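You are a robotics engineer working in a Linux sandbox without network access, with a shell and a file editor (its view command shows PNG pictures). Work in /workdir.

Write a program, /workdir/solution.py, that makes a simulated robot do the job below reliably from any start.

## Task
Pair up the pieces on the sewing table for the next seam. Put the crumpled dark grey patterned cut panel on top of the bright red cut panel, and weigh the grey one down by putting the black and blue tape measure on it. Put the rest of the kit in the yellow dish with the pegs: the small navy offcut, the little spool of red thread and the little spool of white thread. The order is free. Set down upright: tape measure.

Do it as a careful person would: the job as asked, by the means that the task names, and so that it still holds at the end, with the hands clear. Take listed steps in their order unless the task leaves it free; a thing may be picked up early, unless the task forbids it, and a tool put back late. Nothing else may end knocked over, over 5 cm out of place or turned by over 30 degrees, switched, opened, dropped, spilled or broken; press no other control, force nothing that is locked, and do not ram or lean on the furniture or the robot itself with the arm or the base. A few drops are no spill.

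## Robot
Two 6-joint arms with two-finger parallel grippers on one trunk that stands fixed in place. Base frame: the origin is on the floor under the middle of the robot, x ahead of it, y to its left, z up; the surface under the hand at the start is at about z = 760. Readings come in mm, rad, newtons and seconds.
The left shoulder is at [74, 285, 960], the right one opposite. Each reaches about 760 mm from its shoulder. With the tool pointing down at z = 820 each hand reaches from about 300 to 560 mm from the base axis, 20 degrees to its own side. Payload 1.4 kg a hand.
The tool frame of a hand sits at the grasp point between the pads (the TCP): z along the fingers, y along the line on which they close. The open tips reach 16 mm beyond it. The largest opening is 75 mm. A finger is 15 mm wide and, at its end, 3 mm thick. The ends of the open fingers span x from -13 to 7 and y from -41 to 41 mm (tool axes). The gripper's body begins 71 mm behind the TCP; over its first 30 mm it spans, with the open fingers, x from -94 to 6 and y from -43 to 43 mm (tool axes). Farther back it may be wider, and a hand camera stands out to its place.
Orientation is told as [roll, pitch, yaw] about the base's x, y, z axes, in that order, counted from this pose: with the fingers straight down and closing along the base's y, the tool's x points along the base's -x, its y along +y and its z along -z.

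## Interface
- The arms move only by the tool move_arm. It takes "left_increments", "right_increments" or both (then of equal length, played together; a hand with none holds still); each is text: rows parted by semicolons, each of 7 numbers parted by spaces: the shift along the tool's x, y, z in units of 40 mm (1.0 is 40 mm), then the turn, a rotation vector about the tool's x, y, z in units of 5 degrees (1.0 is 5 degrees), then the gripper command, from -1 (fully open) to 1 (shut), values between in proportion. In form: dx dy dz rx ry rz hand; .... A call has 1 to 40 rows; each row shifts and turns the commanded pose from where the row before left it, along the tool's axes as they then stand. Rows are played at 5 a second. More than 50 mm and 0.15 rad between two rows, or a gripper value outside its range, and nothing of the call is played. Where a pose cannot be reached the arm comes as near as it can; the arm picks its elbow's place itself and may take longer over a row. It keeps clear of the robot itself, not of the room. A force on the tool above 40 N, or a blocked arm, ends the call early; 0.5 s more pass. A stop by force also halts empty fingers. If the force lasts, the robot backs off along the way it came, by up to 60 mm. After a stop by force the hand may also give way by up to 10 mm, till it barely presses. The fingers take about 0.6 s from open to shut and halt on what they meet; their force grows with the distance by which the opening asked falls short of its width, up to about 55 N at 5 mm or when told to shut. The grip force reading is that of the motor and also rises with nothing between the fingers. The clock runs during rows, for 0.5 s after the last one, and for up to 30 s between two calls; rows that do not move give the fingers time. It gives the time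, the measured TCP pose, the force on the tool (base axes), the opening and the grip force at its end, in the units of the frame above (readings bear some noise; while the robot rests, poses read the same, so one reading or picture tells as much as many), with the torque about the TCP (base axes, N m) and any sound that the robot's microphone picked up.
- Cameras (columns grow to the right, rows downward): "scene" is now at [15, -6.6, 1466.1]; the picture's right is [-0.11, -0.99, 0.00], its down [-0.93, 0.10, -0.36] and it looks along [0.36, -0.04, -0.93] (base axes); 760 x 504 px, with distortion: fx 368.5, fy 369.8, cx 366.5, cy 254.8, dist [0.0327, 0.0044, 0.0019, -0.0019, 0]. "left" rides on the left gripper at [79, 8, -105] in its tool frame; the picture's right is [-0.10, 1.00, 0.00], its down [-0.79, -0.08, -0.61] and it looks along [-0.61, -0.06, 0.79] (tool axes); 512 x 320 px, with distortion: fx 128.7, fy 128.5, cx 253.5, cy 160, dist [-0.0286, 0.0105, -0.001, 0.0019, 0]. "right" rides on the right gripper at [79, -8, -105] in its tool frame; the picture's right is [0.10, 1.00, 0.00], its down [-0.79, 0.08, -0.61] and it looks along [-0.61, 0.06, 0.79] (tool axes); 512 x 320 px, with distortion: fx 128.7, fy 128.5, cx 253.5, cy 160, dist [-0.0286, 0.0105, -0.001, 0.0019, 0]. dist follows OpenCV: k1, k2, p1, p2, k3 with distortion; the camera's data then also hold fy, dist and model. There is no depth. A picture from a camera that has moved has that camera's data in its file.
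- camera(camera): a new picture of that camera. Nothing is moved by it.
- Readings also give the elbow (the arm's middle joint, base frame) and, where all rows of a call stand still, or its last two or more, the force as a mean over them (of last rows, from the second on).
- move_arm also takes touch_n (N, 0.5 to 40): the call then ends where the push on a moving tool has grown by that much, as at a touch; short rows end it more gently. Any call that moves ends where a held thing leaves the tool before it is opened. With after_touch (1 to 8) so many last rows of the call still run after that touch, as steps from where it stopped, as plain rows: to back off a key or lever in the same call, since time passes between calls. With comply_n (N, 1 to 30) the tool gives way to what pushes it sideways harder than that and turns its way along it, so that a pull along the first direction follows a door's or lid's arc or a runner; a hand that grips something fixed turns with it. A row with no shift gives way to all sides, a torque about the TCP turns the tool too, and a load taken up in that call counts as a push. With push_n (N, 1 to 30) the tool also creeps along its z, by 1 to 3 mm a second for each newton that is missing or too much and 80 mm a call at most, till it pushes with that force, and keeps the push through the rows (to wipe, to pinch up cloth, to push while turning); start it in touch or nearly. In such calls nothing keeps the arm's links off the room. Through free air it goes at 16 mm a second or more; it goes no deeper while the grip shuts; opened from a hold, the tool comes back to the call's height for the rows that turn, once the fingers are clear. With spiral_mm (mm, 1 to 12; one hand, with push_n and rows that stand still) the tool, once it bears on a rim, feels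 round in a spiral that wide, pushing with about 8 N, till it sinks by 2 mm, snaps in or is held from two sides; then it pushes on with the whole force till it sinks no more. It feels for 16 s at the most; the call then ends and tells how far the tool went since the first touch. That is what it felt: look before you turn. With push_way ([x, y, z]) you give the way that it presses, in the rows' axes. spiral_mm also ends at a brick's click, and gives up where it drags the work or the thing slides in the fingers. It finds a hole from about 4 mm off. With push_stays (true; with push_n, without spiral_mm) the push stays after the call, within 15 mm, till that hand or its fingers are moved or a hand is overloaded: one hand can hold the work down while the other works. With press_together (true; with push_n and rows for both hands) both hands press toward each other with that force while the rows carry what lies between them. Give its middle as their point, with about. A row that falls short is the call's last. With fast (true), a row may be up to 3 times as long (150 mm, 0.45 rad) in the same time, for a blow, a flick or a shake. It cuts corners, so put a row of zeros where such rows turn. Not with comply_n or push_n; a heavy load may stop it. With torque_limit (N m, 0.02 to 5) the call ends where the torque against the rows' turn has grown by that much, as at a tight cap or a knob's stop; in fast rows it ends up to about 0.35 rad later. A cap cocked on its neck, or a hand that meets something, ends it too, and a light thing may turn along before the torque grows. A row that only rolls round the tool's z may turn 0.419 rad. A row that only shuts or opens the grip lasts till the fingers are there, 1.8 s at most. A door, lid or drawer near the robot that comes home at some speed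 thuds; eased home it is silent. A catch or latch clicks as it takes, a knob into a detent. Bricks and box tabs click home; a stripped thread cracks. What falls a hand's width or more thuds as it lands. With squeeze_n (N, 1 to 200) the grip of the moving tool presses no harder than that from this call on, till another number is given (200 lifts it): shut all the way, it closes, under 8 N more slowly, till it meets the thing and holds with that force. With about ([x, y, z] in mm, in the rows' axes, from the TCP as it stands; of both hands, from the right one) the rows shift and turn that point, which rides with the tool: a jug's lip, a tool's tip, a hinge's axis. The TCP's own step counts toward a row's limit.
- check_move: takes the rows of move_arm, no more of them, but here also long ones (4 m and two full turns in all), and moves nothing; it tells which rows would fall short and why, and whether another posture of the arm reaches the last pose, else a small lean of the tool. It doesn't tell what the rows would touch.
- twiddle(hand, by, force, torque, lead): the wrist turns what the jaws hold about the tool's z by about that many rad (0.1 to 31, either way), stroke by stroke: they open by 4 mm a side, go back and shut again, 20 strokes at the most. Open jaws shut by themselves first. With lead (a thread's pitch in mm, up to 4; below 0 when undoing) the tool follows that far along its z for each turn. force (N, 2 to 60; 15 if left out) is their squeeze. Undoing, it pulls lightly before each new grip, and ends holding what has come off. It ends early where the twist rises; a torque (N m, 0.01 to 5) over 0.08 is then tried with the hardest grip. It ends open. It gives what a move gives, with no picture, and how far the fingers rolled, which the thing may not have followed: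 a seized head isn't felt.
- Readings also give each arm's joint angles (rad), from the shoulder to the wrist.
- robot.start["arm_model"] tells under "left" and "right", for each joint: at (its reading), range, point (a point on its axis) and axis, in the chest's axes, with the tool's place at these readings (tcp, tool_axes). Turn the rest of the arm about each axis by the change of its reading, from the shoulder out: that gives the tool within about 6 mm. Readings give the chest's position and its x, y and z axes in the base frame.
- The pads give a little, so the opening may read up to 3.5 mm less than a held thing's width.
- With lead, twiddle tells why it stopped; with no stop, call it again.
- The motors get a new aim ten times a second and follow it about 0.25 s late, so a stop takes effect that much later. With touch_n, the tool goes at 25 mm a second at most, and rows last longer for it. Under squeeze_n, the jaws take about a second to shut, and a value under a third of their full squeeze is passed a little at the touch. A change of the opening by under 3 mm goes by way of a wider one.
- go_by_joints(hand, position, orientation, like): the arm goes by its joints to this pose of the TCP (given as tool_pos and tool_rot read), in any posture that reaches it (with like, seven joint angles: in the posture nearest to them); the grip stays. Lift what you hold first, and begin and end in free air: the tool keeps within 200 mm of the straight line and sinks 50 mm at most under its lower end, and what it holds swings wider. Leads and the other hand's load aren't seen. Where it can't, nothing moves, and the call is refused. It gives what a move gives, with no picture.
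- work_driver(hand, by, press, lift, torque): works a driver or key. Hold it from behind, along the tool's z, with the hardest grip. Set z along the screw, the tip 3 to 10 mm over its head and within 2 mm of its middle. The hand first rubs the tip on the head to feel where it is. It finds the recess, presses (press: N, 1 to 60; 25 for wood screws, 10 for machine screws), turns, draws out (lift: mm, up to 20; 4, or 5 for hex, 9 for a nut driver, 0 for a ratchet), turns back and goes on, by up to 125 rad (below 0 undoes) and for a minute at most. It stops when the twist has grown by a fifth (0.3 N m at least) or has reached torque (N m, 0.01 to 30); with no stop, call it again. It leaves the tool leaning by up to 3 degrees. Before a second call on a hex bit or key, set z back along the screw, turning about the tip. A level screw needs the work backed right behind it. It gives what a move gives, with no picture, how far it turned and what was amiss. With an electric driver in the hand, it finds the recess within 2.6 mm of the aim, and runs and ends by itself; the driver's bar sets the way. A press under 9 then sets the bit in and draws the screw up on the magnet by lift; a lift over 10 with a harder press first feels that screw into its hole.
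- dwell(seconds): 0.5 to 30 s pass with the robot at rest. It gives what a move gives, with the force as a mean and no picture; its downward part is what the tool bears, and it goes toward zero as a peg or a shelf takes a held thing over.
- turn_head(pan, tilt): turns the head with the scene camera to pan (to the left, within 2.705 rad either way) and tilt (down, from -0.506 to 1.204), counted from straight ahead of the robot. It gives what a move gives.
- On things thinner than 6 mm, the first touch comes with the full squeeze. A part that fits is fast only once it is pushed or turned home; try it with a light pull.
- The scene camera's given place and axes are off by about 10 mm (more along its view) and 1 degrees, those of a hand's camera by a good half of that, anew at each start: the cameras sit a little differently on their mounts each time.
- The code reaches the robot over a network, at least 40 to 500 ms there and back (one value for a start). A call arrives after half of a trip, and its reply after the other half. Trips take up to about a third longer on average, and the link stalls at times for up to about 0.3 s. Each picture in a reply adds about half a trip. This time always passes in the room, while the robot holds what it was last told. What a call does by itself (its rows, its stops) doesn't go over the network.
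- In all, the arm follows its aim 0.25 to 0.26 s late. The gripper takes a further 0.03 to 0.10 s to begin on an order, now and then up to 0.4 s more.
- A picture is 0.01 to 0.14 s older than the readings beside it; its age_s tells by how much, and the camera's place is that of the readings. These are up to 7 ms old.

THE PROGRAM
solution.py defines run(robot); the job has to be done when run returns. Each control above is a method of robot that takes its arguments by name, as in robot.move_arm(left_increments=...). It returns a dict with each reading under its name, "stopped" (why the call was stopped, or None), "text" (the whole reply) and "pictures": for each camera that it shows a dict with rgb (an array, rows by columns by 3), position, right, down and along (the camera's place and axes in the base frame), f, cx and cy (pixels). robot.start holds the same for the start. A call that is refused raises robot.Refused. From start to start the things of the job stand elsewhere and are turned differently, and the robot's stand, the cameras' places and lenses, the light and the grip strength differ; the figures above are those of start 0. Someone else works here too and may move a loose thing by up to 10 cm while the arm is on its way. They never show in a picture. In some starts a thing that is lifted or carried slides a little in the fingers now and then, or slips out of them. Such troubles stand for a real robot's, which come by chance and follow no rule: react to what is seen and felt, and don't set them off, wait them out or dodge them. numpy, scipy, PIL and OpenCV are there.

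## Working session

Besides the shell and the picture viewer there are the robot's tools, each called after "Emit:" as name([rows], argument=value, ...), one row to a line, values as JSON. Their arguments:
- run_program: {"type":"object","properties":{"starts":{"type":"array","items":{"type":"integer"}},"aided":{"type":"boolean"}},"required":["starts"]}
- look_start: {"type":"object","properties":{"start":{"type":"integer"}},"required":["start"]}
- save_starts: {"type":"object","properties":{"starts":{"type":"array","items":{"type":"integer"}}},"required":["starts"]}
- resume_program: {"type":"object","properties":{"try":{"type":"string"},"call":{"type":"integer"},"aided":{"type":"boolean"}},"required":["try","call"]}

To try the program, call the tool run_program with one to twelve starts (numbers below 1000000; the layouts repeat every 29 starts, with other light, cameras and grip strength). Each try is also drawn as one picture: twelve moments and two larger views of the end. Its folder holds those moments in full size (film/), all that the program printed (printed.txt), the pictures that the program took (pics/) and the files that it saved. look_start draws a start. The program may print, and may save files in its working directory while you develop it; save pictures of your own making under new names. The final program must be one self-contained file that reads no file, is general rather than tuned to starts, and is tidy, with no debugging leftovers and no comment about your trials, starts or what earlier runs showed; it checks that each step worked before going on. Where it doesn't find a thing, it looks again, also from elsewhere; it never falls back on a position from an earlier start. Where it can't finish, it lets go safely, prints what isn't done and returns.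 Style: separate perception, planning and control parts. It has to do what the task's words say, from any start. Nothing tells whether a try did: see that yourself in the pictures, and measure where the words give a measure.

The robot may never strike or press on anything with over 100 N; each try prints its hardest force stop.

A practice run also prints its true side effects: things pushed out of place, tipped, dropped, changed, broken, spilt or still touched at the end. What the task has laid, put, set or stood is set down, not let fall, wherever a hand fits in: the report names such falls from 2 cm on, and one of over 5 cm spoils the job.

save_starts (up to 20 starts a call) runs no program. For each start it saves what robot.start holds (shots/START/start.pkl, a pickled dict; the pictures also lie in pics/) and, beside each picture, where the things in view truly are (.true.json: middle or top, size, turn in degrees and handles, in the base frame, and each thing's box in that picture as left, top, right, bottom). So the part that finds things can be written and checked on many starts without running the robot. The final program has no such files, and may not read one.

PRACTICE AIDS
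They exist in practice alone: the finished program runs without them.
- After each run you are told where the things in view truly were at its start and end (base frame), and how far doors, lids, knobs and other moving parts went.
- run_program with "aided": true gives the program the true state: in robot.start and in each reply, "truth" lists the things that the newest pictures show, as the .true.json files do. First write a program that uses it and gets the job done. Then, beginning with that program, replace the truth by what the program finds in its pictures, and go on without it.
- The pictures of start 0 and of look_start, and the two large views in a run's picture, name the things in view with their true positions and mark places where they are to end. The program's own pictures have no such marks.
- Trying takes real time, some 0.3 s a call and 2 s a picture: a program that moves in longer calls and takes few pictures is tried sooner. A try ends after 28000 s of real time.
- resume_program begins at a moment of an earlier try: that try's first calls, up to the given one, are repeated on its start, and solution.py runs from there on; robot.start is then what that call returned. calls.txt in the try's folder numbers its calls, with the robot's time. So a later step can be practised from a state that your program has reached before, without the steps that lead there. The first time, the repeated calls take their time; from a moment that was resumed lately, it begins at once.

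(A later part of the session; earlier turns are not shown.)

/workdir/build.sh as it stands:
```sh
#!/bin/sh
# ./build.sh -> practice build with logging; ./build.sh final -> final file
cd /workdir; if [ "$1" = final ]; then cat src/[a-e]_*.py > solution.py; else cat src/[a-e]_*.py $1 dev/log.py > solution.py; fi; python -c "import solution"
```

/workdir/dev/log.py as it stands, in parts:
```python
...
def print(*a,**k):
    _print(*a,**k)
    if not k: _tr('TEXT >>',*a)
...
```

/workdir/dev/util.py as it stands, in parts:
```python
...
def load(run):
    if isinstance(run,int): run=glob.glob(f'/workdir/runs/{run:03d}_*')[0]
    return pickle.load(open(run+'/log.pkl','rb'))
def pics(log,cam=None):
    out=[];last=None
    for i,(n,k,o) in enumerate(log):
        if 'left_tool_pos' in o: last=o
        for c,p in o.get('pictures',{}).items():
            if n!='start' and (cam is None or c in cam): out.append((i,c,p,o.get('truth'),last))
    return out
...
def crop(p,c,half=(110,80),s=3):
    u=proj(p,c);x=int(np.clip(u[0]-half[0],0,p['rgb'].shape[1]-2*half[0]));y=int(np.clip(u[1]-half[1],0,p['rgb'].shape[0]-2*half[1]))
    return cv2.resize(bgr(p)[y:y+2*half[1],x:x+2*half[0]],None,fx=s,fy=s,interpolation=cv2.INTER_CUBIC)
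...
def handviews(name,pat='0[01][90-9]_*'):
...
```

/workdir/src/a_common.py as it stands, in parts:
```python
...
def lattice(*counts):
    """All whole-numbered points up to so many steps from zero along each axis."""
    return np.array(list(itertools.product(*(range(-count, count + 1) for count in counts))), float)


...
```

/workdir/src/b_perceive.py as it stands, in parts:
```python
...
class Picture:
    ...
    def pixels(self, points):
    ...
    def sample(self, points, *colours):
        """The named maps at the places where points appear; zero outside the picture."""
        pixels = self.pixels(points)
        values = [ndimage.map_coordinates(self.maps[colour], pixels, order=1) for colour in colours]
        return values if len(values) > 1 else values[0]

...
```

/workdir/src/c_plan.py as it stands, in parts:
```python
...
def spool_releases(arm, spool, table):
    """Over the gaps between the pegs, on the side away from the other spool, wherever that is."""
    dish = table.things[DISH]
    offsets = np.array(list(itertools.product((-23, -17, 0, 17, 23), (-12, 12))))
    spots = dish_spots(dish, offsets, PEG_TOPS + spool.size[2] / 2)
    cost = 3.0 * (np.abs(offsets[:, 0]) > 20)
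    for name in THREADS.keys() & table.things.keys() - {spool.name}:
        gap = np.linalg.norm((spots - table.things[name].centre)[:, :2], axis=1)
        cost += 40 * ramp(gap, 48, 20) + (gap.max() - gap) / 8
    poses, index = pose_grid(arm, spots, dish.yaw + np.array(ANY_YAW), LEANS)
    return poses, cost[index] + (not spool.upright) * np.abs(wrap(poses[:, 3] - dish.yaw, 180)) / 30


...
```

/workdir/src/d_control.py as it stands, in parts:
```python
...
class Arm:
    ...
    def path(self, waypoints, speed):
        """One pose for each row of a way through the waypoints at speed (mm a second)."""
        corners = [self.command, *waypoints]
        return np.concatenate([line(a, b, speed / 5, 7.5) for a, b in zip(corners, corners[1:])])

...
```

```bash
cd /workdir; sed -i 's/(-23, -17, 0, 17, 23)/(-21, -17, 0, 17, 21)/' src/c_plan.py; ./build.sh && cp -r src old/src_026; awk 'length>112' src/*.py
```

```text
(no output)
```

Emit:
run_program(starts=[427,485,514,481,475,479,482,484], aided=true)

```text
start 427: the program ran to its end; ended at 242 s after 139 calls; force stops 0; side effects: none; picture: runs/026_start427/film.png
truly, at the start (base frame, mm): grey cut panel middle [283.0, 540.0, 769.0], its own corners [[193.0, 521.0, 760.0], [262.0, 446.0, 760.0], [367.0, 557.0, 760.0], [318.0, 622.0, 761.0]], 59% lying open; red cut panel middle [179.0, 291.0, 770.0], its own corners [[81.0, 268.0, 760.0], [216.0, 155.0, 760.0], [278.0, 320.0, 761.0], [179.0, 409.0, 760.0]], 55% lying open; tape measure middle [435.0, 100.0, 793.0], turned -33.0 degrees; navy offcut middle [307.0, 104.0, 762.0], its own corners [[259.0, 98.0, 760.0], [305.0, 61.0, 762.0], [354.0, 109.0, 760.0], [308.0, 145.0, 767.0]], 100% lying open; peg dish middle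 [525.0, -51.0, 772.0], turned -45.0 degrees; thread spool middle [613.0, 43.0, 781.0], turned -171.0 degrees; thread spool middle [711.0, -97.0, 781.0], turned -148.0 degrees; pair of shorts middle [427.0, 478.0, 773.0], its own corners (two of the hem, then the upper outer ends) [[222.0, 434.0, 762.0], [410.0, 262.0, 763.0], [592.0, 553.0, 792.0], [486.0, 662.0, 778.0]], the middle of its top edge [538.0, 604.0, 768.0], 67% lying open; needle bar middle [594.0, 379.0, 883.0], slid to 0.0 (shut 0.0, open 18.0); foot pressure knob middle [602.0, 391.0, 1074.0], turned to 90.0 degrees (shut 0.0, open 180.0); clothes peg middle [507.0, -70.0, 769.0], turned -45.0 degrees; small printed cut panel middle [408.0, 561.0, 768.0], its own corners [[321.0, 550.0, 791.0], [386.0, 466.0, 760.0], [488.0, 580.0, 761.0], [402.0, 667.0, 773.0]], 60% lying open; presser foot middle [600.0, 386.0, 853.0], slid to -0.0 (shut 0.0, open 8.0); phone connector middle [213.0, 569.0, 763.0], turned -45.0 degrees; clothes peg middle [525.0, -51.0, 769.0], turned -45.0 degrees; phone middle [586.0, 270.0, 818.0], turned 135.0 degrees
truly, at the end (base frame, mm): grey cut panel middle [266.0, 286.0, 770.0], its own corners [[274.0, 355.0, 769.0], [207.0, 310.0, 791.0], [231.0, 243.0, 779.0], [302.0, 242.0, 764.0]], 40% lying open; red cut panel middle [207.0, 298.0, 765.0], its own corners [[88.0, 261.0, 760.0], [277.0, 164.0, 761.0], [316.0, 332.0, 760.0], [176.0, 413.0, 762.0]], 70% lying open; tape measure middle [262.0, 273.0, 797.0], turned -73.0 degrees; navy offcut middle [525.0, -39.0, 775.0], its own corners [[495.0, -45.0, 764.0], [513.0, -70.0, 776.0], [568.0, -35.0, 771.0], [519.0, -11.0, 779.0]], 68% lying open; peg dish middle [525.0, -51.0, 772.0], turned -45.0 degrees; thread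 spool middle [493.0, -54.0, 795.0], turned 177.0 degrees; thread spool middle [553.0, -49.0, 796.0], turned -175.0 degrees; phone connector middle [213.0, 569.0, 763.0], turned -45.0 degrees; charging cable middle [323.0, 678.0, 799.0]; mottled offcut middle [242.0, 754.0, 772.0], its own corners [[172.0, 731.0, 760.0], [220.0, 681.0, 766.0], [305.0, 766.0, 795.0], [238.0, 836.0, 762.0]], 54% lying open; small printed cut panel middle [407.0, 562.0, 767.0], its own corners [[300.0, 554.0, 763.0], [386.0, 466.0, 760.0], [488.0, 580.0, 761.0], [404.0, 668.0, 774.0]], 64% lying open; pair of shorts middle [427.0, 478.0, 773.0], its own corners (two of the hem, then the upper outer ends) [[221.0, 433.0, 762.0], [410.0, 262.0, 763.0], [592.0, 553.0, 792.0], [486.0, 662.0, 778.0]], the middle of its top edge [538.0, 604.0, 768.0], 68% lying open; phone charger middle [424.0, 738.0, 818.0], turned -17.0 degrees; extension socket block middle [424.0, 738.0, 774.0], turned -17.0 degrees
truly, parts that move: needle bar slides from 0 (shut) to 18 (open) mm: 0 at the start, 0 to 0 on the way, 0 at the end; foot pressure knob turns from 0 (shut) to 180 (open) degrees: 90 at the start, 90 to 90 on the way, 90 at the end; presser foot slides from 0 (shut) to 8 (open) mm: -0 at the start, -0 to -0 on the way, -0 at the end; looper tension knob turns from 0 (shut) to 180 (open) degrees: 90 at the start, 90 to 90 on the way, 90 at the end; spreader tension knob turns from 0 (shut) to 180 (open) degrees: 90 at the start, 90 to 90 on the way, 90 at the end; looper cover door turns from 0 (shut) to 80 (open) degrees: -0 at the start, -0 to -0 on the way, -0 at the end; right needle tension knob turns from 0 (shut) to 180 (open) degrees: 90 at the start, 90 to 90 on the way, 90 at the end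; presser foot lever turns from 0 (shut) to 70 (open) degrees: -0 at the start, -0 to -0 on the way, -0 at the end
real 442

start 485: the program ran to its end; ended at 266 s after 136 calls; force stops 0; side effects: none; picture: runs/026_start485/film.png
truly, at the start (base frame, mm): grey cut panel middle [283.0, 540.0, 769.0], its own corners [[193.0, 521.0, 760.0], [262.0, 446.0, 760.0], [367.0, 557.0, 760.0], [318.0, 622.0, 761.0]], 59% lying open; red cut panel middle [179.0, 291.0, 770.0], its own corners [[81.0, 268.0, 760.0], [216.0, 155.0, 760.0], [278.0, 320.0, 761.0], [179.0, 409.0, 760.0]], 55% lying open; tape measure middle [435.0, 100.0, 793.0], turned -33.0 degrees; navy offcut middle [307.0, 104.0, 762.0], its own corners [[259.0, 98.0, 760.0], [305.0, 61.0, 762.0], [354.0, 109.0, 760.0], [308.0, 145.0, 767.0]], 100% lying open; peg dish middle [525.0, -51.0, 772.0], turned -45.0 degrees; thread spool middle [613.0, 43.0, 781.0], turned -171.0 degrees; thread spool middle [711.0, -97.0, 781.0], turned -148.0 degrees; pair of shorts middle [427.0, 478.0, 773.0], its own corners (two of the hem, then the upper outer ends) [[222.0, 434.0, 762.0], [410.0, 262.0, 763.0], [592.0, 553.0, 792.0], [486.0, 662.0, 778.0]], the middle of its top edge [538.0, 604.0, 768.0], 67% lying open; clothes peg middle [507.0, -70.0, 769.0], turned -45.0 degrees; clothes peg middle [525.0, -51.0, 769.0], turned -45.0 degrees; clothes peg middle [544.0, -33.0, 769.0], turned -45.0 degrees; needle bar middle [594.0, 379.0, 883.0], slid to 0.0 (shut 0.0, open 18.0); phone middle [586.0, 270.0, 818.0], turned 135.0 degrees; phone connector middle [213.0, 569.0, 763.0], turned -45.0 degrees; foot pressure knob middle [602.0, 391.0, 1074.0], turned to 90.0 degrees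 (shut 0.0, open 180.0); presser foot middle [600.0, 386.0, 853.0], slid to -0.0 (shut 0.0, open 8.0)
truly, at the end (base frame, mm): grey cut panel middle [252.0, 277.0, 770.0], its own corners [[265.0, 343.0, 763.0], [257.0, 331.0, 761.0], [288.0, 210.0, 761.0], [261.0, 201.0, 766.0]], 34% lying open; red cut panel middle [207.0, 295.0, 765.0], its own corners [[89.0, 263.0, 760.0], [262.0, 157.0, 760.0], [332.0, 319.0, 760.0], [179.0, 413.0, 761.0]], 71% lying open; tape measure middle [244.0, 244.0, 796.0], turned -72.0 degrees; navy offcut middle [536.0, -50.0, 776.0], its own corners [[506.0, -74.0, 774.0], [524.0, -63.0, 774.0], [579.0, -39.0, 769.0], [527.0, -15.0, 775.0]], 75% lying open; peg dish middle [525.0, -51.0, 772.0], turned -45.0 degrees; thread spool middle [508.0, -46.0, 795.0], turned 173.0 degrees; thread spool middle [549.0, -50.0, 796.0], turned 172.0 degrees; phone connector middle [213.0, 569.0, 763.0], turned -45.0 degrees; charging cable middle [323.0, 678.0, 799.0]; mottled offcut middle [242.0, 754.0, 772.0], its own corners [[172.0, 731.0, 760.0], [220.0, 681.0, 766.0], [305.0, 766.0, 795.0], [238.0, 836.0, 762.0]], 54% lying open; small printed cut panel middle [407.0, 562.0, 767.0], its own corners [[301.0, 555.0, 763.0], [386.0, 466.0, 760.0], [488.0, 580.0, 761.0], [405.0, 668.0, 774.0]], 64% lying open; pair of shorts middle [426.0, 478.0, 773.0], its own corners (two of the hem, then the upper outer ends) [[221.0, 433.0, 762.0], [410.0, 262.0, 763.0], [592.0, 553.0, 792.0], [486.0, 662.0, 778.0]], the middle of its top edge [538.0, 604.0, 768.0], 68% lying open; phone charger middle [424.0, 738.0, 818.0], turned -17.0 degrees; extension socket block middle [424.0, 738.0, 774.0], turned -17.0 degrees; narrow printed cut panel middle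 [510.0, 524.0, 770.0], its own corners [[404.0, 520.0, 769.0], [525.0, 438.0, 785.0], [596.0, 542.0, 791.0], [505.0, 601.0, 783.0]], 57% lying open
truly, parts that move: needle bar slides from 0 (shut) to 18 (open) mm: 0 at the start, 0 to 0 on the way, 0 at the end; foot pressure knob turns from 0 (shut) to 180 (open) degrees: 90 at the start, 90 to 90 on the way, 90 at the end; presser foot slides from 0 (shut) to 8 (open) mm: -0 at the start, -0 to -0 on the way, -0 at the end; looper tension knob turns from 0 (shut) to 180 (open) degrees: 90 at the start, 90 to 90 on the way, 90 at the end; spreader tension knob turns from 0 (shut) to 180 (open) degrees: 90 at the start, 90 to 90 on the way, 90 at the end; looper cover door turns from 0 (shut) to 80 (open) degrees: -0 at the start, -0 to -0 on the way, -0 at the end; right needle tension knob turns from 0 (shut) to 180 (open) degrees: 90 at the start, 90 to 90 on the way, 90 at the end; presser foot lever turns from 0 (shut) to 70 (open) degrees: -0 at the start, -0 to -0 on the way, -0 at the end
real 478

start 514: the program ran to its end; ended at 416 s after 183 calls; force stops 0; side effects: none; picture: runs/026_start514/film.png
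truly, at the start (base frame, mm): grey cut panel middle [283.0, 539.0, 769.0], its own corners [[193.0, 521.0, 760.0], [262.0, 446.0, 760.0], [367.0, 556.0, 760.0], [318.0, 622.0, 761.0]], 59% lying open; red cut panel middle [179.0, 291.0, 770.0], its own corners [[81.0, 268.0, 760.0], [216.0, 155.0, 760.0], [279.0, 320.0, 761.0], [179.0, 409.0, 760.0]], 55% lying open; tape measure middle [435.0, 100.0, 793.0], turned -33.0 degrees; navy offcut middle [307.0, 104.0, 762.0], its own corners [[259.0, 98.0, 760.0], [305.0, 61.0, 762.0], [354.0, 109.0, 760.0], [308.0, 145.0, 767.0]], 100% lying open; peg dish middle [525.0, -52.0, 772.0], turned -45.0 degrees; thread spool middle [613.0, 43.0, 781.0], turned -171.0 degrees; clothes peg middle [507.0, -70.0, 769.0], turned -45.0 degrees; clothes peg middle [525.0, -52.0, 769.0], turned -45.0 degrees; foot pressure knob middle [602.0, 391.0, 1074.0], turned to 90.0 degrees (shut 0.0, open 180.0); needle bar middle [594.0, 379.0, 883.0], slid to 0.0 (shut 0.0, open 18.0); clothes peg middle [544.0, -33.0, 769.0], turned -45.0 degrees; phone middle [586.0, 270.0, 818.0], turned 135.0 degrees; pair of shorts middle [427.0, 478.0, 773.0], its own corners (two of the hem, then the upper outer ends) [[222.0, 433.0, 762.0], [410.0, 262.0, 763.0], [592.0, 553.0, 792.0], [486.0, 661.0, 778.0]], the middle of its top edge [538.0, 603.0, 768.0], 67% lying open; presser foot middle [600.0, 386.0, 853.0], slid to -0.0 (shut 0.0, open 8.0); oil filler lid middle [686.0, 284.0, 1058.0], turned to -0.0 degrees (shut 0.0, open 110.0); small printed cut panel middle [409.0, 561.0, 768.0], its own corners [[321.0, 550.0, 791.0], [386.0, 466.0, 760.0], [489.0, 580.0, 761.0], [403.0, 667.0, 773.0]], 60% lying open
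truly, at the end (base frame, mm): grey cut panel middle [264.0, 289.0, 771.0], its own corners [[235.0, 210.0, 765.0], [323.0, 278.0, 766.0], [324.0, 363.0, 762.0], [245.0, 316.0, 761.0]], 55% lying open; red cut panel middle [211.0, 291.0, 764.0], its own corners [[88.0, 261.0, 760.0], [296.0, 161.0, 760.0], [309.0, 322.0, 760.0], [176.0, 412.0, 760.0]], 71% lying open; tape measure middle [271.0, 292.0, 796.0], turned -58.0 degrees; navy offcut middle [307.0, 104.0, 762.0], its own corners [[259.0, 98.0, 760.0], [305.0, 61.0, 762.0], [354.0, 109.0, 760.0], [308.0, 145.0, 767.0]], 100% lying open; peg dish middle [525.0, -52.0, 772.0], turned -45.0 degrees; thread spool middle [504.0, -46.0, 795.0], turned 167.0 degrees; thread spool middle [711.0, -98.0, 781.0], turned -148.0 degrees; phone connector middle [213.0, 569.0, 763.0], turned -44.0 degrees; charging cable middle [327.0, 676.0, 796.0]; small printed cut panel middle [407.0, 561.0, 767.0], its own corners [[301.0, 554.0, 763.0], [386.0, 466.0, 760.0], [489.0, 580.0, 761.0], [404.0, 668.0, 774.0]], 64% lying open; pair of shorts middle [427.0, 478.0, 773.0], its own corners (two of the hem, then the upper outer ends) [[221.0, 433.0, 762.0], [410.0, 262.0, 763.0], [592.0, 553.0, 792.0], [486.0, 662.0, 778.0]], the middle of its top edge [538.0, 603.0, 768.0], 67% lying open
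truly, parts that move: foot pressure knob turns from 0 (shut) to 180 (open) degrees: 90 at the start, 90 to 90 on the way, 90 at the end; needle bar slides from 0 (shut) to 18 (open) mm: 0 at the start, 0 to 0 on the way, 0 at the end; presser foot slides from 0 (shut) to 8 (open) mm: -0 at the start, -0 to -0 on the way, -0 at the end; oil filler lid turns from 0 (shut) to 110 (open) degrees: -0 at the start, -0 to -0 on the way, -0 at the end; presser foot lever turns from 0 (shut) to 70 (open) degrees: -0 at the start, -0 to -0 on the way, -0 at the end; looper cover door turns from 0 (shut) to 80 (open) degrees: -0 at the start, -0 to -0 on the way, -0 at the end; middle needle tension knob turns from 0 (shut) to 180 (open) degrees: 90 at the start, 90 to 90 on the way, 90 at the end; right needle tension knob turns from 0 (shut) to 180 (open) degrees: 90 at the start, 90 to 90 on the way, 90 at the end
Looking again: the navy offcut does not show from the right hand
Looking again: the navy offcut does not show from the right hand
Looking again: the navy offcut does not show from the right hand
Looking again: the navy offcut does not show from the right hand
Looking again: the navy offcut does not show from the right hand
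Looking again: the navy offcut does not show from the right hand
Looking again: the navy offcut does not show from the right hand
Looking again: the navy offcut does not show from the right hand
Looking again: the white spool does not show from the right hand
Looking again: the white spool does not show from the right hand
Looking again: the white spool does not show from the right hand
Looking again: the white spool does not show from the right hand
Looking again: the white spool does not show from the right hand
Looking again: the right arm has no safe way to move the white spool
Not done: the navy offcut is not in the dish.
Not done: the white spool is not in the dish.
real 615

start 481: the program ran to its end; ended at 294 s after 144 calls; force stops 0; side effects: none; picture: runs/026_start481/film.png
truly, at the start (base frame, mm): grey cut panel middle [318.0, 504.0, 769.0], its own corners [[228.0, 486.0, 760.0], [297.0, 411.0, 760.0], [402.0, 521.0, 760.0], [353.0, 587.0, 761.0]], 59% lying open; red cut panel middle [214.0, 256.0, 770.0], its own corners [[116.0, 233.0, 760.0], [251.0, 120.0, 760.0], [314.0, 284.0, 761.0], [215.0, 374.0, 760.0]], 55% lying open; tape measure middle [514.0, 165.0, 793.0], turned -76.0 degrees; navy offcut middle [342.0, 69.0, 762.0], its own corners [[294.0, 63.0, 760.0], [340.0, 25.0, 762.0], [389.0, 74.0, 760.0], [343.0, 110.0, 767.0]], 100% lying open; peg dish middle [538.0, -64.0, 772.0], turned -45.0 degrees; thread spool middle [483.0, 87.0, 781.0], turned 113.0 degrees; thread spool middle [627.0, -157.0, 781.0], turned 102.0 degrees; pair of shorts middle [462.0, 443.0, 773.0], its own corners (two of the hem, then the upper outer ends) [[257.0, 398.0, 762.0], [445.0, 227.0, 763.0], [627.0, 518.0, 792.0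], [522.0, 626.0, 778.0]], the middle of its top edge [573.0, 568.0, 768.0], 67% lying open; clothes peg middle [520.0, -83.0, 769.0], turned -45.0 degrees; clothes peg middle [538.0, -64.0, 769.0], turned -45.0 degrees; needle bar middle [629.0, 344.0, 883.0], slid to 0.0 (shut 0.0, open 18.0); phone middle [621.0, 235.0, 818.0], turned 135.0 degrees; clothes peg middle [557.0, -46.0, 769.0], turned -45.0 degrees; foot pressure knob middle [637.0, 356.0, 1074.0], turned to 90.0 degrees (shut 0.0, open 180.0); presser foot middle [635.0, 351.0, 853.0], slid to -0.0 (shut 0.0, open 8.0); phone connector middle [249.0, 533.0, 763.0], turned -45.0 degrees
truly, at the end (base frame, mm): grey cut panel middle [245.0, 235.0, 771.0], its own corners [[272.0, 306.0, 791.0], [289.0, 301.0, 789.0], [223.0, 158.0, 761.0], [252.0, 150.0, 769.0]], 35% lying open; red cut panel middle [247.0, 254.0, 767.0], its own corners [[121.0, 238.0, 765.0], [287.0, 122.0, 760.0], [323.0, 292.0, 760.0], [234.0, 365.0, 760.0]], 57% lying open; tape measure middle [245.0, 205.0, 798.0], turned -74.0 degrees; navy offcut middle [532.0, -68.0, 775.0], its own corners [[486.0, -70.0, 779.0], [527.0, -111.0, 774.0], [579.0, -66.0, 775.0], [537.0, -24.0, 776.0]], 100% lying open; peg dish middle [538.0, -64.0, 772.0], turned -45.0 degrees; thread spool middle [544.0, -45.0, 796.0], turned 101.0 degrees; thread spool middle [552.0, -96.0, 796.0], turned 154.0 degrees; large thread cone middle [272.0, 700.0, 1004.0], turned -45.0 degrees; phone connector middle [249.0, 533.0, 763.0], turned -45.0 degrees; mottled offcut middle [277.0, 719.0, 772.0], its own corners [[208.0, 696.0, 760.0], [255.0, 645.0, 766.0], [340.0, 731.0, 795.0], [273.0, 800.0, 762.0]], 54% lying open; charging cable middle [359.0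, 643.0, 799.0]; large thread cone middle [374.0, 757.0, 1012.0], turned -45.0 degrees; small printed cut panel middle [443.0, 526.0, 767.0], its own corners [[336.0, 519.0, 762.0], [421.0, 431.0, 760.0], [524.0, 544.0, 761.0], [440.0, 633.0, 774.0]], 64% lying open; pair of shorts middle [462.0, 443.0, 773.0], its own corners (two of the hem, then the upper outer ends) [[256.0, 397.0, 762.0], [445.0, 227.0, 763.0], [627.0, 518.0, 792.0], [521.0, 626.0, 778.0]], the middle of its top edge [573.0, 568.0, 768.0], 68% lying open; phone charger middle [459.0, 703.0, 818.0], turned -17.0 degrees; extension socket block middle [459.0, 703.0, 774.0], turned -17.0 degrees
truly, parts that move: needle bar slides from 0 (shut) to 18 (open) mm: 0 at the start, 0 to 0 on the way, 0 at the end; foot pressure knob turns from 0 (shut) to 180 (open) degrees: 90 at the start, 90 to 90 on the way, 90 at the end; presser foot slides from 0 (shut) to 8 (open) mm: -0 at the start, -0 to -0 on the way, -0 at the end; looper tension knob turns from 0 (shut) to 180 (open) degrees: 90 at the start, 90 to 90 on the way, 90 at the end; spreader tension knob turns from 0 (shut) to 180 (open) degrees: 90 at the start, 90 to 90 on the way, 90 at the end; looper cover door turns from 0 (shut) to 80 (open) degrees: -0 at the start, -0 to -0 on the way, -0 at the end; middle needle tension knob turns from 0 (shut) to 180 (open) degrees: 90 at the start, 90 to 90 on the way, 90 at the end; motor switch turns from 0 (shut) to 44 (open) degrees: -0 at the start, -0 to -0 on the way, -0 at the end
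real 511

start 475: the program ran to its end; ended at 203 s after 122 calls; force stops 0; side effects: none; picture: runs/026_start475/film.png
truly, at the start (base frame, mm): grey cut panel middle [582.0, 231.0, 769.0], its own corners [[505.0, 282.0, 760.0], [500.0, 180.0, 760.0], [653.0, 184.0, 760.0], [665.0, 265.0, 761.0]], 59% lying open; red cut panel middle [332.0, 130.0, 770.0], its own corners [[247.0, 183.0, 760.0], [263.0, 7.0, 760.0], [423.0, 79.0, 761.0], [416.0, 212.0, 760.0]], 55% lying open; tape measure middle [337.0, -188.0, 793.0], turned 171.0 degrees; navy offcut middle [290.0, -93.0, 762.0], its own corners [[252.0, -64.0, 760.0], [258.0, -123.0, 762.0], [327.0, -123.0, 760.0], [321.0, -65.0, 767.0]], 100% lying open; peg dish middle [335.0, -312.0, 772.0], turned -90.0 degrees; thread spool middle [495.0, -252.0, 781.0], turned 170.0 degrees; thread spool middle [436.0, -364.0, 781.0], turned 11.0 degrees; clothes peg middle [335.0, -312.0, 769.0], turned -90.0 degrees; clothes peg middle [361.0, -312.0, 769.0], turned -90.0 degrees; clothes peg middle [309.0, -312.0, 769.0], turned -90.0 degrees; left needle tension knob middle [608.0, -353.0, 1031.0], turned to 90.0 degrees (shut 0.0, open 180.0); phone middle [605.0, -174.0, 818.0], turned 90.0 degrees; middle needle tension knob middle [608.0, -375.0, 979.0], turned to 90.0 degrees (shut 0.0, open 180.0); right needle tension knob middle [614.0, -395.0, 936.0], turned to 90.0 degrees (shut 0.0, open 180.0); looper cover door middle [626.0, -296.0, 812.0], turned to -0.0 degrees (shut 0.0, open 80.0); folded steel cover middle [593.0, -278.0, 764.0], turned -90.0 degrees
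truly, at the end (base frame, mm): grey cut panel middle [331.0, 155.0, 773.0], its own corners [[288.0, 217.0, 767.0], [263.0, 132.0, 774.0], [337.0, 93.0, 783.0], [397.0, 176.0, 772.0]], 38% lying open; red cut panel middle [331.0, 136.0, 766.0], its own corners [[246.0, 183.0, 760.0], [266.0, 9.0, 761.0], [430.0, 77.0, 760.0], [417.0, 213.0, 760.0]], 58% lying open; tape measure middle [336.0, 164.0, 797.0], turned -120.0 degrees; navy offcut middle [326.0, -307.0, 774.0], its own corners [[360.0, -274.0, 775.0], [301.0, -270.0, 776.0], [292.0, -339.0, 772.0], [351.0, -342.0, 773.0]], 100% lying open; peg dish middle [335.0, -312.0, 772.0], turned -90.0 degrees; thread spool middle [325.0, -305.0, 796.0], turned -142.0 degrees; thread spool middle [350.0, -329.0, 796.0], turned -39.0 degrees; motor switch middle [205.0, -632.0, 670.0], turned to -0.0 degrees (shut 0.0, open 44.0); lamp switch middle [205.0, -688.0, 680.0], turned to 44.0 degrees (shut 0.0, open 44.0); clothes peg middle [306.0, -312.0, 769.0], turned -88.0 degrees; clothes peg middle [335.0, -312.0, 769.0], turned -91.0 degrees; clothes peg middle [361.0, -312.0, 769.0], turned -90.0 degrees
truly, parts that move: left needle tension knob turns from 0 (shut) to 180 (open) degrees: 90 at the start, 90 to 90 on the way, 90 at the end; middle needle tension knob turns from 0 (shut) to 180 (open) degrees: 90 at the start, 90 to 90 on the way, 90 at the end; right needle tension knob turns from 0 (shut) to 180 (open) degrees: 90 at the start, 90 to 90 on the way, 90 at the end; looper cover door turns from 0 (shut) to 80 (open) degrees: -0 at the start, -0 to -0 on the way, -0 at the end; motor switch turns from 0 (shut) to 44 (open) degrees: -0 at the start, -0 to -0 on the way, -0 at the end; lamp switch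 turns from 0 (shut) to 44 (open) degrees: 44 at the start, 44 to 44 on the way, 44 at the end; needle bar slides from 0 (shut) to 18 (open) mm: 0 at the start, 0 to 0 on the way, 0 at the end; presser foot slides from 0 (shut) to 8 (open) mm: -0 at the start, -0 to -0 on the way, -0 at the end
real 406

start 479: the program ran to its end; ended at 212 s after 119 calls; force stops 0; side effects: none; picture: runs/026_start479/film.png
truly, at the start (base frame, mm): grey cut panel middle [532.0, 231.0, 769.0], its own corners [[455.0, 282.0, 760.0], [450.0, 180.0, 760.0], [603.0, 184.0, 760.0], [615.0, 265.0, 761.0]], 59% lying open; red cut panel middle [282.0, 130.0, 770.0], its own corners [[197.0, 183.0, 760.0], [213.0, 7.0, 760.0], [373.0, 79.0, 761.0], [366.0, 212.0, 760.0]], 55% lying open; tape measure middle [419.0, -131.0, 793.0], turned -105.0 degrees; navy offcut middle [240.0, -93.0, 762.0], its own corners [[202.0, -64.0, 760.0], [208.0, -123.0, 762.0], [277.0, -123.0, 760.0], [271.0, -65.0, 767.0]], 100% lying open; peg dish middle [285.0, -331.0, 772.0], turned -90.0 degrees; thread spool middle [317.0, -195.0, 781.0], turned -66.0 degrees; thread spool middle [425.0, -417.0, 781.0], turned -132.0 degrees; clothes peg middle [311.0, -331.0, 769.0], turned -90.0 degrees; clothes peg middle [285.0, -331.0, 769.0], turned -90.0 degrees; clothes peg middle [259.0, -331.0, 769.0], turned -90.0 degrees; left needle tension knob middle [558.0, -353.0, 1031.0], turned to 90.0 degrees (shut 0.0, open 180.0); middle needle tension knob middle [558.0, -375.0, 979.0], turned to 90.0 degrees (shut 0.0, open 180.0); phone middle [555.0, -174.0, 818.0], turned 90.0 degrees; right needle tension knob middle [564.0, -395.0, 936.0], turned to 90.0 degrees (shut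 0.0, open 180.0); spreader tension knob middle [563.0, -408.0, 889.0], turned to 90.0 degrees (shut 0.0, open 180.0); looper cover door middle [576.0, -296.0, 812.0], turned to -0.0 degrees (shut 0.0, open 80.0)
truly, at the end (base frame, mm): grey cut panel middle [292.0, 138.0, 769.0], its own corners [[298.0, 218.0, 774.0], [224.0, 173.0, 791.0], [275.0, 71.0, 798.0], [356.0, 89.0, 773.0]], 44% lying open; red cut panel middle [282.0, 137.0, 767.0], its own corners [[197.0, 180.0, 760.0], [216.0, 23.0, 760.0], [376.0, 88.0, 761.0], [366.0, 208.0, 760.0]], 53% lying open; tape measure middle [290.0, 143.0, 797.0], turned -104.0 degrees; navy offcut middle [279.0, -340.0, 778.0], its own corners [[312.0, -312.0, 774.0], [253.0, -311.0, 774.0], [245.0, -366.0, 774.0], [304.0, -370.0, 774.0]], 88% lying open; peg dish middle [285.0, -331.0, 772.0], turned -90.0 degrees; thread spool middle [272.0, -310.0, 796.0], turned -31.0 degrees; thread spool middle [506.0, -444.0, 781.0], turned -135.0 degrees; clothes peg middle [259.0, -331.0, 769.0], turned -90.0 degrees; motor switch middle [155.0, -632.0, 670.0], turned to -0.0 degrees (shut 0.0, open 44.0); clothes peg middle [285.0, -331.0, 769.0], turned -90.0 degrees; lamp switch middle [155.0, -688.0, 680.0], turned to 44.0 degrees (shut 0.0, open 44.0); clothes peg middle [311.0, -331.0, 769.0], turned -90.0 degrees
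truly, parts that move: left needle tension knob turns from 0 (shut) to 180 (open) degrees: 90 at the start, 90 to 90 on the way, 90 at the end; middle needle tension knob turns from 0 (shut) to 180 (open) degrees: 90 at the start, 90 to 90 on the way, 90 at the end; right needle tension knob turns from 0 (shut) to 180 (open) degrees: 90 at the start, 90 to 90 on the way, 90 at the end; spreader tension knob turns from 0 (shut) to 180 (open) degrees: 90 at the start, 90 to 90 on the way, 90 at the end; looper cover door turns from 0 (shut) to 80 (open) degrees: -0 at the start, -0 to -0 on the way, -0 at the end; looper tension knob turns from 0 (shut) to 180 (open) degrees: 90 at the start, 90 to 90 on the way, 90 at the end; lamp switch turns from 0 (shut) to 44 (open) degrees: 44 at the start, 44 to 44 on the way, 44 at the end; motor switch turns from 0 (shut) to 44 (open) degrees: -0 at the start, -0 to -0 on the way, -0 at the end
Looking again: the white spool is not between the fingers
real 399

start 482: the program ran to its end; ended at 188 s after 120 calls; force stops 0; side effects: none; picture: runs/026_start482/film.png
truly, at the start (base frame, mm): grey cut panel middle [582.0, 181.0, 769.0], its own corners [[505.0, 232.0, 760.0], [500.0, 130.0, 760.0], [653.0, 134.0, 760.0], [665.0, 215.0, 761.0]], 59% lying open; red cut panel middle [332.0, 80.0, 770.0], its own corners [[247.0, 133.0, 760.0], [263.0, -43.0, 760.0], [423.0, 29.0, 761.0], [416.0, 162.0, 760.0]], 55% lying open; tape measure middle [385.0, -205.0, 793.0], turned 63.0 degrees; navy offcut middle [290.0, -143.0, 762.0], its own corners [[252.0, -114.0, 760.0], [258.0, -173.0, 762.0], [327.0, -173.0, 760.0], [321.0, -115.0, 767.0]], 100% lying open; peg dish middle [335.0,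 -337.0, 772.0], turned -90.0 degrees; thread spool middle [458.0, -324.0, 781.0], turned -64.0 degrees; thread spool middle [483.0, -436.0, 781.0], turned 105.0 degrees; clothes peg middle [309.0, -337.0, 769.0], turned -90.0 degrees; clothes peg middle [335.0, -337.0, 769.0], turned -90.0 degrees; clothes peg middle [361.0, -337.0, 769.0], turned -90.0 degrees; left needle tension knob middle [608.0, -403.0, 1031.0], turned to 90.0 degrees (shut 0.0, open 180.0); middle needle tension knob middle [608.0, -425.0, 979.0], turned to 90.0 degrees (shut 0.0, open 180.0); phone middle [605.0, -224.0, 818.0], turned 90.0 degrees; right needle tension knob middle [614.0, -445.0, 936.0], turned to 90.0 degrees (shut 0.0, open 180.0); oil filler lid middle [686.0, -285.0, 1058.0], turned to -0.0 degrees (shut 0.0, open 110.0); spreader tension knob middle [613.0, -458.0, 889.0], turned to 90.0 degrees (shut 0.0, open 180.0)
truly, at the end (base frame, mm): grey cut panel middle [323.0, 87.0, 772.0], its own corners [[303.0, 140.0, 787.0], [242.0, 74.0, 773.0], [352.0, 53.0, 777.0], [378.0, 47.0, 786.0]], 35% lying open; red cut panel middle [331.0, 83.0, 766.0], its own corners [[245.0, 130.0, 760.0], [266.0, -44.0, 760.0], [429.0, 27.0, 760.0], [416.0, 159.0, 760.0]], 57% lying open; tape measure middle [308.0, 88.0, 798.0], turned 58.0 degrees; navy offcut middle [338.0, -344.0, 775.0], its own corners [[364.0, -304.0, 776.0], [305.0, -314.0, 774.0], [312.0, -383.0, 775.0], [371.0, -373.0, 777.0]], 100% lying open; peg dish middle [335.0, -337.0, 772.0], turned -90.0 degrees; thread spool middle [323.0, -318.0, 796.0], turned -101.0 degrees; thread spool middle [348.0, -356.0, 796.0], turned 66.0 degrees; clothes peg middle [310.0, -337.0, 769.0], turned -91.0 degrees; motor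 switch middle [205.0, -682.0, 670.0], turned to -0.0 degrees (shut 0.0, open 44.0); clothes peg middle [335.0, -337.0, 769.0], turned -90.0 degrees; lamp switch middle [205.0, -738.0, 680.0], turned to 44.0 degrees (shut 0.0, open 44.0); clothes peg middle [361.0, -337.0, 769.0], turned -90.0 degrees
truly, parts that move: left needle tension knob turns from 0 (shut) to 180 (open) degrees: 90 at the start, 90 to 90 on the way, 90 at the end; middle needle tension knob turns from 0 (shut) to 180 (open) degrees: 90 at the start, 90 to 90 on the way, 90 at the end; right needle tension knob turns from 0 (shut) to 180 (open) degrees: 90 at the start, 90 to 90 on the way, 90 at the end; oil filler lid turns from 0 (shut) to 110 (open) degrees: -0 at the start, -0 to -0 on the way, -0 at the end; spreader tension knob turns from 0 (shut) to 180 (open) degrees: 90 at the start, 90 to 90 on the way, 90 at the end; looper cover door turns from 0 (shut) to 80 (open) degrees: -0 at the start, -0 to -0 on the way, -0 at the end; presser foot slides from 0 (shut) to 8 (open) mm: -0 at the start, -0 to -0 on the way, -0 at the end; motor switch turns from 0 (shut) to 44 (open) degrees: -0 at the start, -0 to -0 on the way, -0 at the end
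real 370

start 484: the program ran to its end; ended at 200 s after 120 calls; force stops 0; side effects: none; picture: runs/026_start484/film.png
truly, at the start (base frame, mm): grey cut panel middle [632.0, 181.0, 769.0], its own corners [[555.0, 232.0, 760.0], [550.0, 130.0, 760.0], [703.0, 134.0, 760.0], [715.0, 215.0, 761.0]], 59% lying open; red cut panel middle [382.0, 80.0, 770.0], its own corners [[297.0, 133.0, 760.0], [313.0, -43.0, 760.0], [473.0, 29.0, 761.0], [466.0, 162.0, 760.0]], 55% lying open; tape measure middle [493.0, -183.0, 793.0], turned 33.0 degrees; navy offcut middle [340.0, -143.0, 762.0], its own corners [[302.0, -114.0, 760.0], [308.0, -173.0, 762.0], [377.0, -173.0, 760.0], [371.0, -115.0, 767.0]], 100% lying open; peg dish middle [385.0, -310.0, 772.0], turned -90.0 degrees; thread spool middle [535.0, -384.0, 781.0], turned -30.0 degrees; thread spool middle [458.0, -429.0, 781.0], turned 48.0 degrees; clothes peg middle [359.0, -310.0, 769.0], turned -90.0 degrees; clothes peg middle [385.0, -310.0, 769.0], turned -90.0 degrees; clothes peg middle [411.0, -310.0, 769.0], turned -90.0 degrees; phone middle [655.0, -224.0, 818.0], turned 90.0 degrees; left needle tension knob middle [658.0, -403.0, 1031.0], turned to 90.0 degrees (shut 0.0, open 180.0); middle needle tension knob middle [658.0, -425.0, 979.0], turned to 90.0 degrees (shut 0.0, open 180.0); right needle tension knob middle [664.0, -445.0, 936.0], turned to 90.0 degrees (shut 0.0, open 180.0); folded steel cover middle [643.0, -328.0, 764.0], turned -90.0 degrees; looper cover door middle [676.0, -346.0, 812.0], turned to -0.0 degrees (shut 0.0, open 80.0)
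truly, at the end (base frame, mm): grey cut panel middle [373.0, 96.0, 772.0], its own corners [[318.0, 140.0, 779.0], [332.0, 73.0, 796.0], [424.0, 61.0, 782.0], [438.0, 77.0, 781.0]], 30% lying open; red cut panel middle [379.0, 84.0, 766.0], its own corners [[296.0, 133.0, 760.0], [313.0, -43.0, 760.0], [475.0, 30.0, 760.0], [467.0, 161.0, 760.0]], 57% lying open; tape measure middle [366.0, 86.0, 798.0], turned 56.0 degrees; navy offcut middle [383.0, -305.0, 775.0], its own corners [[339.0, -286.0, 773.0], [359.0, -342.0, 776.0], [426.0, -324.0, 773.0], [406.0, -268.0, 776.0]], 100% lying open; peg dish middle [385.0, -310.0, 772.0], turned -90.0 degrees; thread spool middle [372.0, -291.0, 796.0], turned -16.0 degrees; thread spool middle [395.0, -330.0, 796.0], turned 34.0 degrees; motor switch middle [255.0, -682.0, 670.0], turned to -0.0 degrees (shut 0.0, open 44.0); clothes peg middle [359.0, -310.0, 769.0], turned -90.0 degrees; lamp switch middle [255.0, -738.0, 680.0], turned to 44.0 degrees (shut 0.0, open 44.0); clothes peg middle [385.0, -310.0, 769.0], turned -90.0 degrees; clothes peg middle [411.0, -310.0, 769.0], turned -90.0 degrees
truly, parts that move: left needle tension knob turns from 0 (shut) to 180 (open) degrees: 90 at the start, 90 to 90 on the way, 90 at the end; middle needle tension knob turns from 0 (shut) to 180 (open) degrees: 90 at the start, 90 to 90 on the way, 90 at the end; right needle tension knob turns from 0 (shut) to 180 (open) degrees: 90 at the start, 90 to 90 on the way, 90 at the end; looper cover door turns from 0 (shut) to 80 (open) degrees: -0 at the start, -0 to -0 on the way, -0 at the end; needle bar slides from 0 (shut) to 18 (open) mm: 0 at the start, 0 to 0 on the way, 0 at the end; motor switch turns from 0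 (shut) to 44 (open) degrees: -0 at the start, -0 to -0 on the way, -0 at the end; lamp switch turns from 0 (shut) to 44 (open) degrees: 44 at the start, 44 to 44 on the way, 44 at the end; presser foot slides from 0 (shut) to 8 (open) mm: -0 at the start, -0 to -0 on the way, -0 at the end
real 376
```

```bash
cd /workdir; python -m dev.rep '026_start479' 'STEP|TEXT|SIGHT' 95 200| cut -c1-130; grep SURVEY runs/026_start479/trace.txt | tail -1 | grep -o '[a-z]* spool[^;]*'; cat > /tmp/v.py <<'E'
import sys;sys.path.insert(0,'/workdir')
from dev.t2 import *
r='026_start514';a=list(handviews(S.OFFCUT,r))[0];b=list(handviews('white spool',r))[0]
c=pics(load('runs/026_start479'),['scene'])[-1]
cv2.imwrite('view/a.png',np.hstack([bgr(a[3]),bgr(b[3]),crop(c[2],np.array([400,-380,780]),(90,80),2)]))
for v,n in((a,'navy offcut'),(b,'thread spool')):
    P=pic(r,v[2],v[3],v[5]);x=tru(v[4],n)[-1];q=np.array(x['centre'])+5*S.lattice(1,1,0);u=P.pixels(q)
    print(n,[S.ndimage.map_coordinates(ch,u,order=1).mean().round() for ch in P.channels],{k:P.sample(q,k).mean().round(2) for k in('navy','white','blue','light')})
    red,green,blue=np.log(P.channels+8);light,warm,cool=(red+green+blue)/3,red-green,blue-green;plain=(abs(warm)<.25)&(abs(cool)<.25);pale=plain&(light>=np.percentile(light[plain],80));print(np.median(cool[pale]),np.median(warm[pale]))
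E
rm -f view/a.png; python /tmp/v.py
```

```text
== runs/026_start479
98 TRUE redS [272, -310, 796] tilt 2 yaw -31.0
98 STEP white spool Plan r [ 420 -412 788 -17 20 0] [ 292 -342 802 -59 20 0] c8
100 SIGHT white spool [ 465 -465 788] y0 q0.44
102 SIGHT white spool [ 458 -476 782] y82 q0.51 LYING
104 SIGHT white spool [ 479 -470 758] y85 q0.63 LYING
106 SIGHT white spool [ 464 -470 774] y93 q0.57 LYING
108 SIGHT white spool [ 464 -466 772] y87 q0.51 LYING
117 TEXT >> Looking again: the white spool is not between the fingers
119 TRUE whiteS [506, -444, 781] tilt 0 yaw -135.0
119 TEXT >> real 399
red spool [ 272.7 -306.7  795.5] y0 q1.13
white spool [ 279.5 -321.8  788. ] y19 q0.57 LYING
navy offcut [np.float32(10.0), np.float32(9.0), np.float32(15.0)] {'navy': np.float32(0.78), 'white': np.float32(0.0), 'blue': np.float32(0.55), 'light': np.float32(2.95)}
-0.1623478 0.17752075
thread spool [np.float32(56.0), np.float32(47.0), np.float32(40.0)] {'navy': np.float32(0.0), 'white': np.float32(0.53), 'blue': np.float32(0.0), 'light': np.float32(4.0)}
-0.13438702 0.11706066
```

View /workdir/view/a.png

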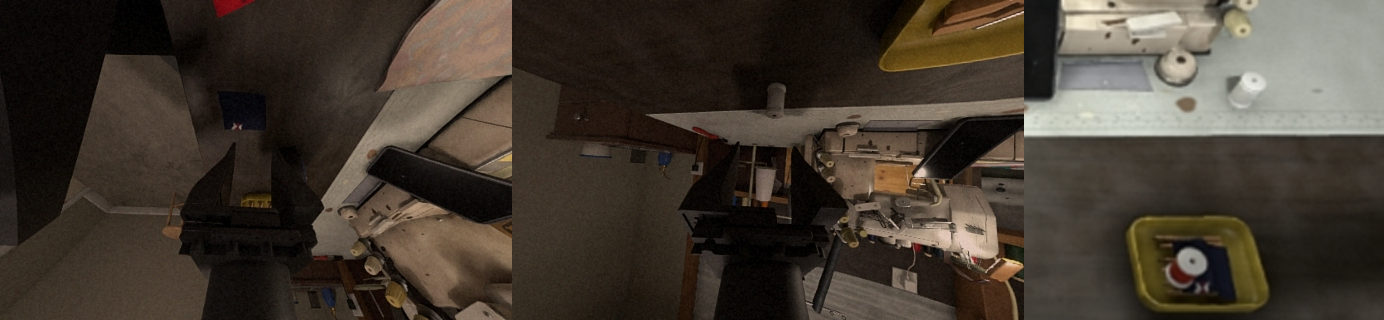

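Emit:
save_starts(starts=[1000,1001,1002,1003,1004,1005,1006,1007,1008,1009,1010,1011,1012,1013,1014,1015,1016,1017,1018,1019])

```text
shots/1000: start.pkl, pics/000_scene.true.json, pics/000_right.true.json, pics/000_left.true.json
shots/1001: start.pkl, pics/000_scene.true.json, pics/000_right.true.json, pics/000_left.true.json
shots/1002: start.pkl, pics/000_scene.true.json, pics/000_right.true.json, pics/000_left.true.json
shots/1003: start.pkl, pics/000_scene.true.json, pics/000_right.true.json, pics/000_left.true.json
shots/1004: start.pkl, pics/000_scene.true.json, pics/000_right.true.json, pics/000_left.true.json
shots/1005: start.pkl, pics/000_scene.true.json, pics/000_right.true.json, pics/000_left.true.json
shots/1006: start.pkl, pics/000_scene.true.json, pics/000_right.true.json, pics/000_left.true.json
shots/1007: start.pkl, pics/000_scene.true.json, pics/000_right.true.json, pics/000_left.true.json
shots/1008: start.pkl, pics/000_scene.true.json, pics/000_right.true.json, pics/000_left.true.json
shots/1009: start.pkl, pics/000_scene.true.json, pics/000_right.true.json, pics/000_left.true.json
shots/1010: start.pkl, pics/000_scene.true.json, pics/000_right.true.json, pics/000_left.true.json
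shots/1011: start.pkl, pics/000_scene.true.json, pics/000_right.true.json, pics/000_left.true.json
shots/1012: start.pkl, pics/000_scene.true.json, pics/000_right.true.json, pics/000_left.true.json
shots/1013: start.pkl, pics/000_scene.true.json, pics/000_right.true.json, pics/000_left.true.json
shots/1014: start.pkl, pics/000_scene.true.json, pics/000_right.true.json, pics/000_left.true.json
shots/1015: start.pkl, pics/000_scene.true.json, pics/000_right.true.json, pics/000_left.true.json
shots/1016: start.pkl, pics/000_scene.true.json, pics/000_right.true.json, pics/000_left.true.json
shots/1017: start.pkl, pics/000_scene.true.json, pics/000_right.true.json, pics/000_left.true.json
shots/1018: start.pkl, pics/000_scene.true.json, pics/000_right.true.json, pics/000_left.true.json
shots/1019: start.pkl, pics/000_scene.true.json, pics/000_right.true.json, pics/000_left.true.json
```

```bash
ls /workdir/shots | wc -l
```

```text
52
```

Emit:
save_starts(starts=[1020,1021,1022,1023,1024,1025,1026,1027,1028,1029,1030,1031,1032,1033,1034,1035,1036,1037,1038,1039])

```text
shots/1020: start.pkl, pics/000_scene.true.json, pics/000_right.true.json, pics/000_left.true.json
shots/1021: start.pkl, pics/000_scene.true.json, pics/000_right.true.json, pics/000_left.true.json
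shots/1022: start.pkl, pics/000_scene.true.json, pics/000_right.true.json, pics/000_left.true.json
shots/1023: start.pkl, pics/000_scene.true.json, pics/000_right.true.json, pics/000_left.true.json
shots/1024: start.pkl, pics/000_scene.true.json, pics/000_right.true.json, pics/000_left.true.json
shots/1025: start.pkl, pics/000_scene.true.json, pics/000_right.true.json, pics/000_left.true.json
shots/1026: start.pkl, pics/000_scene.true.json, pics/000_right.true.json, pics/000_left.true.json
shots/1027: start.pkl, pics/000_scene.true.json, pics/000_right.true.json, pics/000_left.true.json
shots/1028: start.pkl, pics/000_scene.true.json, pics/000_right.true.json, pics/000_left.true.json
shots/1029: start.pkl, pics/000_scene.true.json, pics/000_right.true.json, pics/000_left.true.json
shots/1030: start.pkl, pics/000_scene.true.json, pics/000_right.true.json, pics/000_left.true.json
shots/1031: start.pkl, pics/000_scene.true.json, pics/000_right.true.json, pics/000_left.true.json
shots/1032: start.pkl, pics/000_scene.true.json, pics/000_right.true.json, pics/000_left.true.json
shots/1033: start.pkl, pics/000_scene.true.json, pics/000_right.true.json, pics/000_left.true.json
shots/1034: start.pkl, pics/000_scene.true.json, pics/000_right.true.json, pics/000_left.true.json
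shots/1035: start.pkl, pics/000_scene.true.json, pics/000_right.true.json, pics/000_left.true.json
shots/1036: start.pkl, pics/000_scene.true.json, pics/000_right.true.json, pics/000_left.true.json
shots/1037: start.pkl, pics/000_scene.true.json, pics/000_right.true.json, pics/000_left.true.json
shots/1038: start.pkl, pics/000_scene.true.json, pics/000_right.true.json, pics/000_left.true.json
shots/1039: start.pkl, pics/000_scene.true.json, pics/000_right.true.json, pics/000_left.true.json
```

Emit:
save_starts(starts=[1040,1041,1042,1043,1044,1045,1046,1047,1048,1049,1050,1051,1052,1053,1054,1055,1056,1057,1058,1059])

```text
shots/1040: start.pkl, pics/000_scene.true.json, pics/000_right.true.json, pics/000_left.true.json
shots/1041: start.pkl, pics/000_scene.true.json, pics/000_right.true.json, pics/000_left.true.json
shots/1042: start.pkl, pics/000_scene.true.json, pics/000_right.true.json, pics/000_left.true.json
shots/1043: start.pkl, pics/000_scene.true.json, pics/000_right.true.json, pics/000_left.true.json
shots/1044: start.pkl, pics/000_scene.true.json, pics/000_right.true.json, pics/000_left.true.json
shots/1045: start.pkl, pics/000_scene.true.json, pics/000_right.true.json, pics/000_left.true.json
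shots/1046: start.pkl, pics/000_scene.true.json, pics/000_right.true.json, pics/000_left.true.json
shots/1047: start.pkl, pics/000_scene.true.json, pics/000_right.true.json, pics/000_left.true.json
shots/1048: start.pkl, pics/000_scene.true.json, pics/000_right.true.json, pics/000_left.true.json
shots/1049: start.pkl, pics/000_scene.true.json, pics/000_right.true.json, pics/000_left.true.json
shots/1050: start.pkl, pics/000_scene.true.json, pics/000_right.true.json, pics/000_left.true.json
shots/1051: start.pkl, pics/000_scene.true.json, pics/000_right.true.json, pics/000_left.true.json
shots/1052: start.pkl, pics/000_scene.true.json, pics/000_right.true.json, pics/000_left.true.json
shots/1053: start.pkl, pics/000_scene.true.json, pics/000_right.true.json, pics/000_left.true.json
shots/1054: start.pkl, pics/000_scene.true.json, pics/000_right.true.json, pics/000_left.true.json
shots/1055: start.pkl, pics/000_scene.true.json, pics/000_right.true.json, pics/000_left.true.json
shots/1056: start.pkl, pics/000_scene.true.json, pics/000_right.true.json, pics/000_left.true.json
shots/1057: start.pkl, pics/000_scene.true.json, pics/000_right.true.json, pics/000_left.true.json
shots/1058: start.pkl, pics/000_scene.true.json, pics/000_right.true.json, pics/000_left.true.json
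shots/1059: start.pkl, pics/000_scene.true.json, pics/000_right.true.json, pics/000_left.true.json
```

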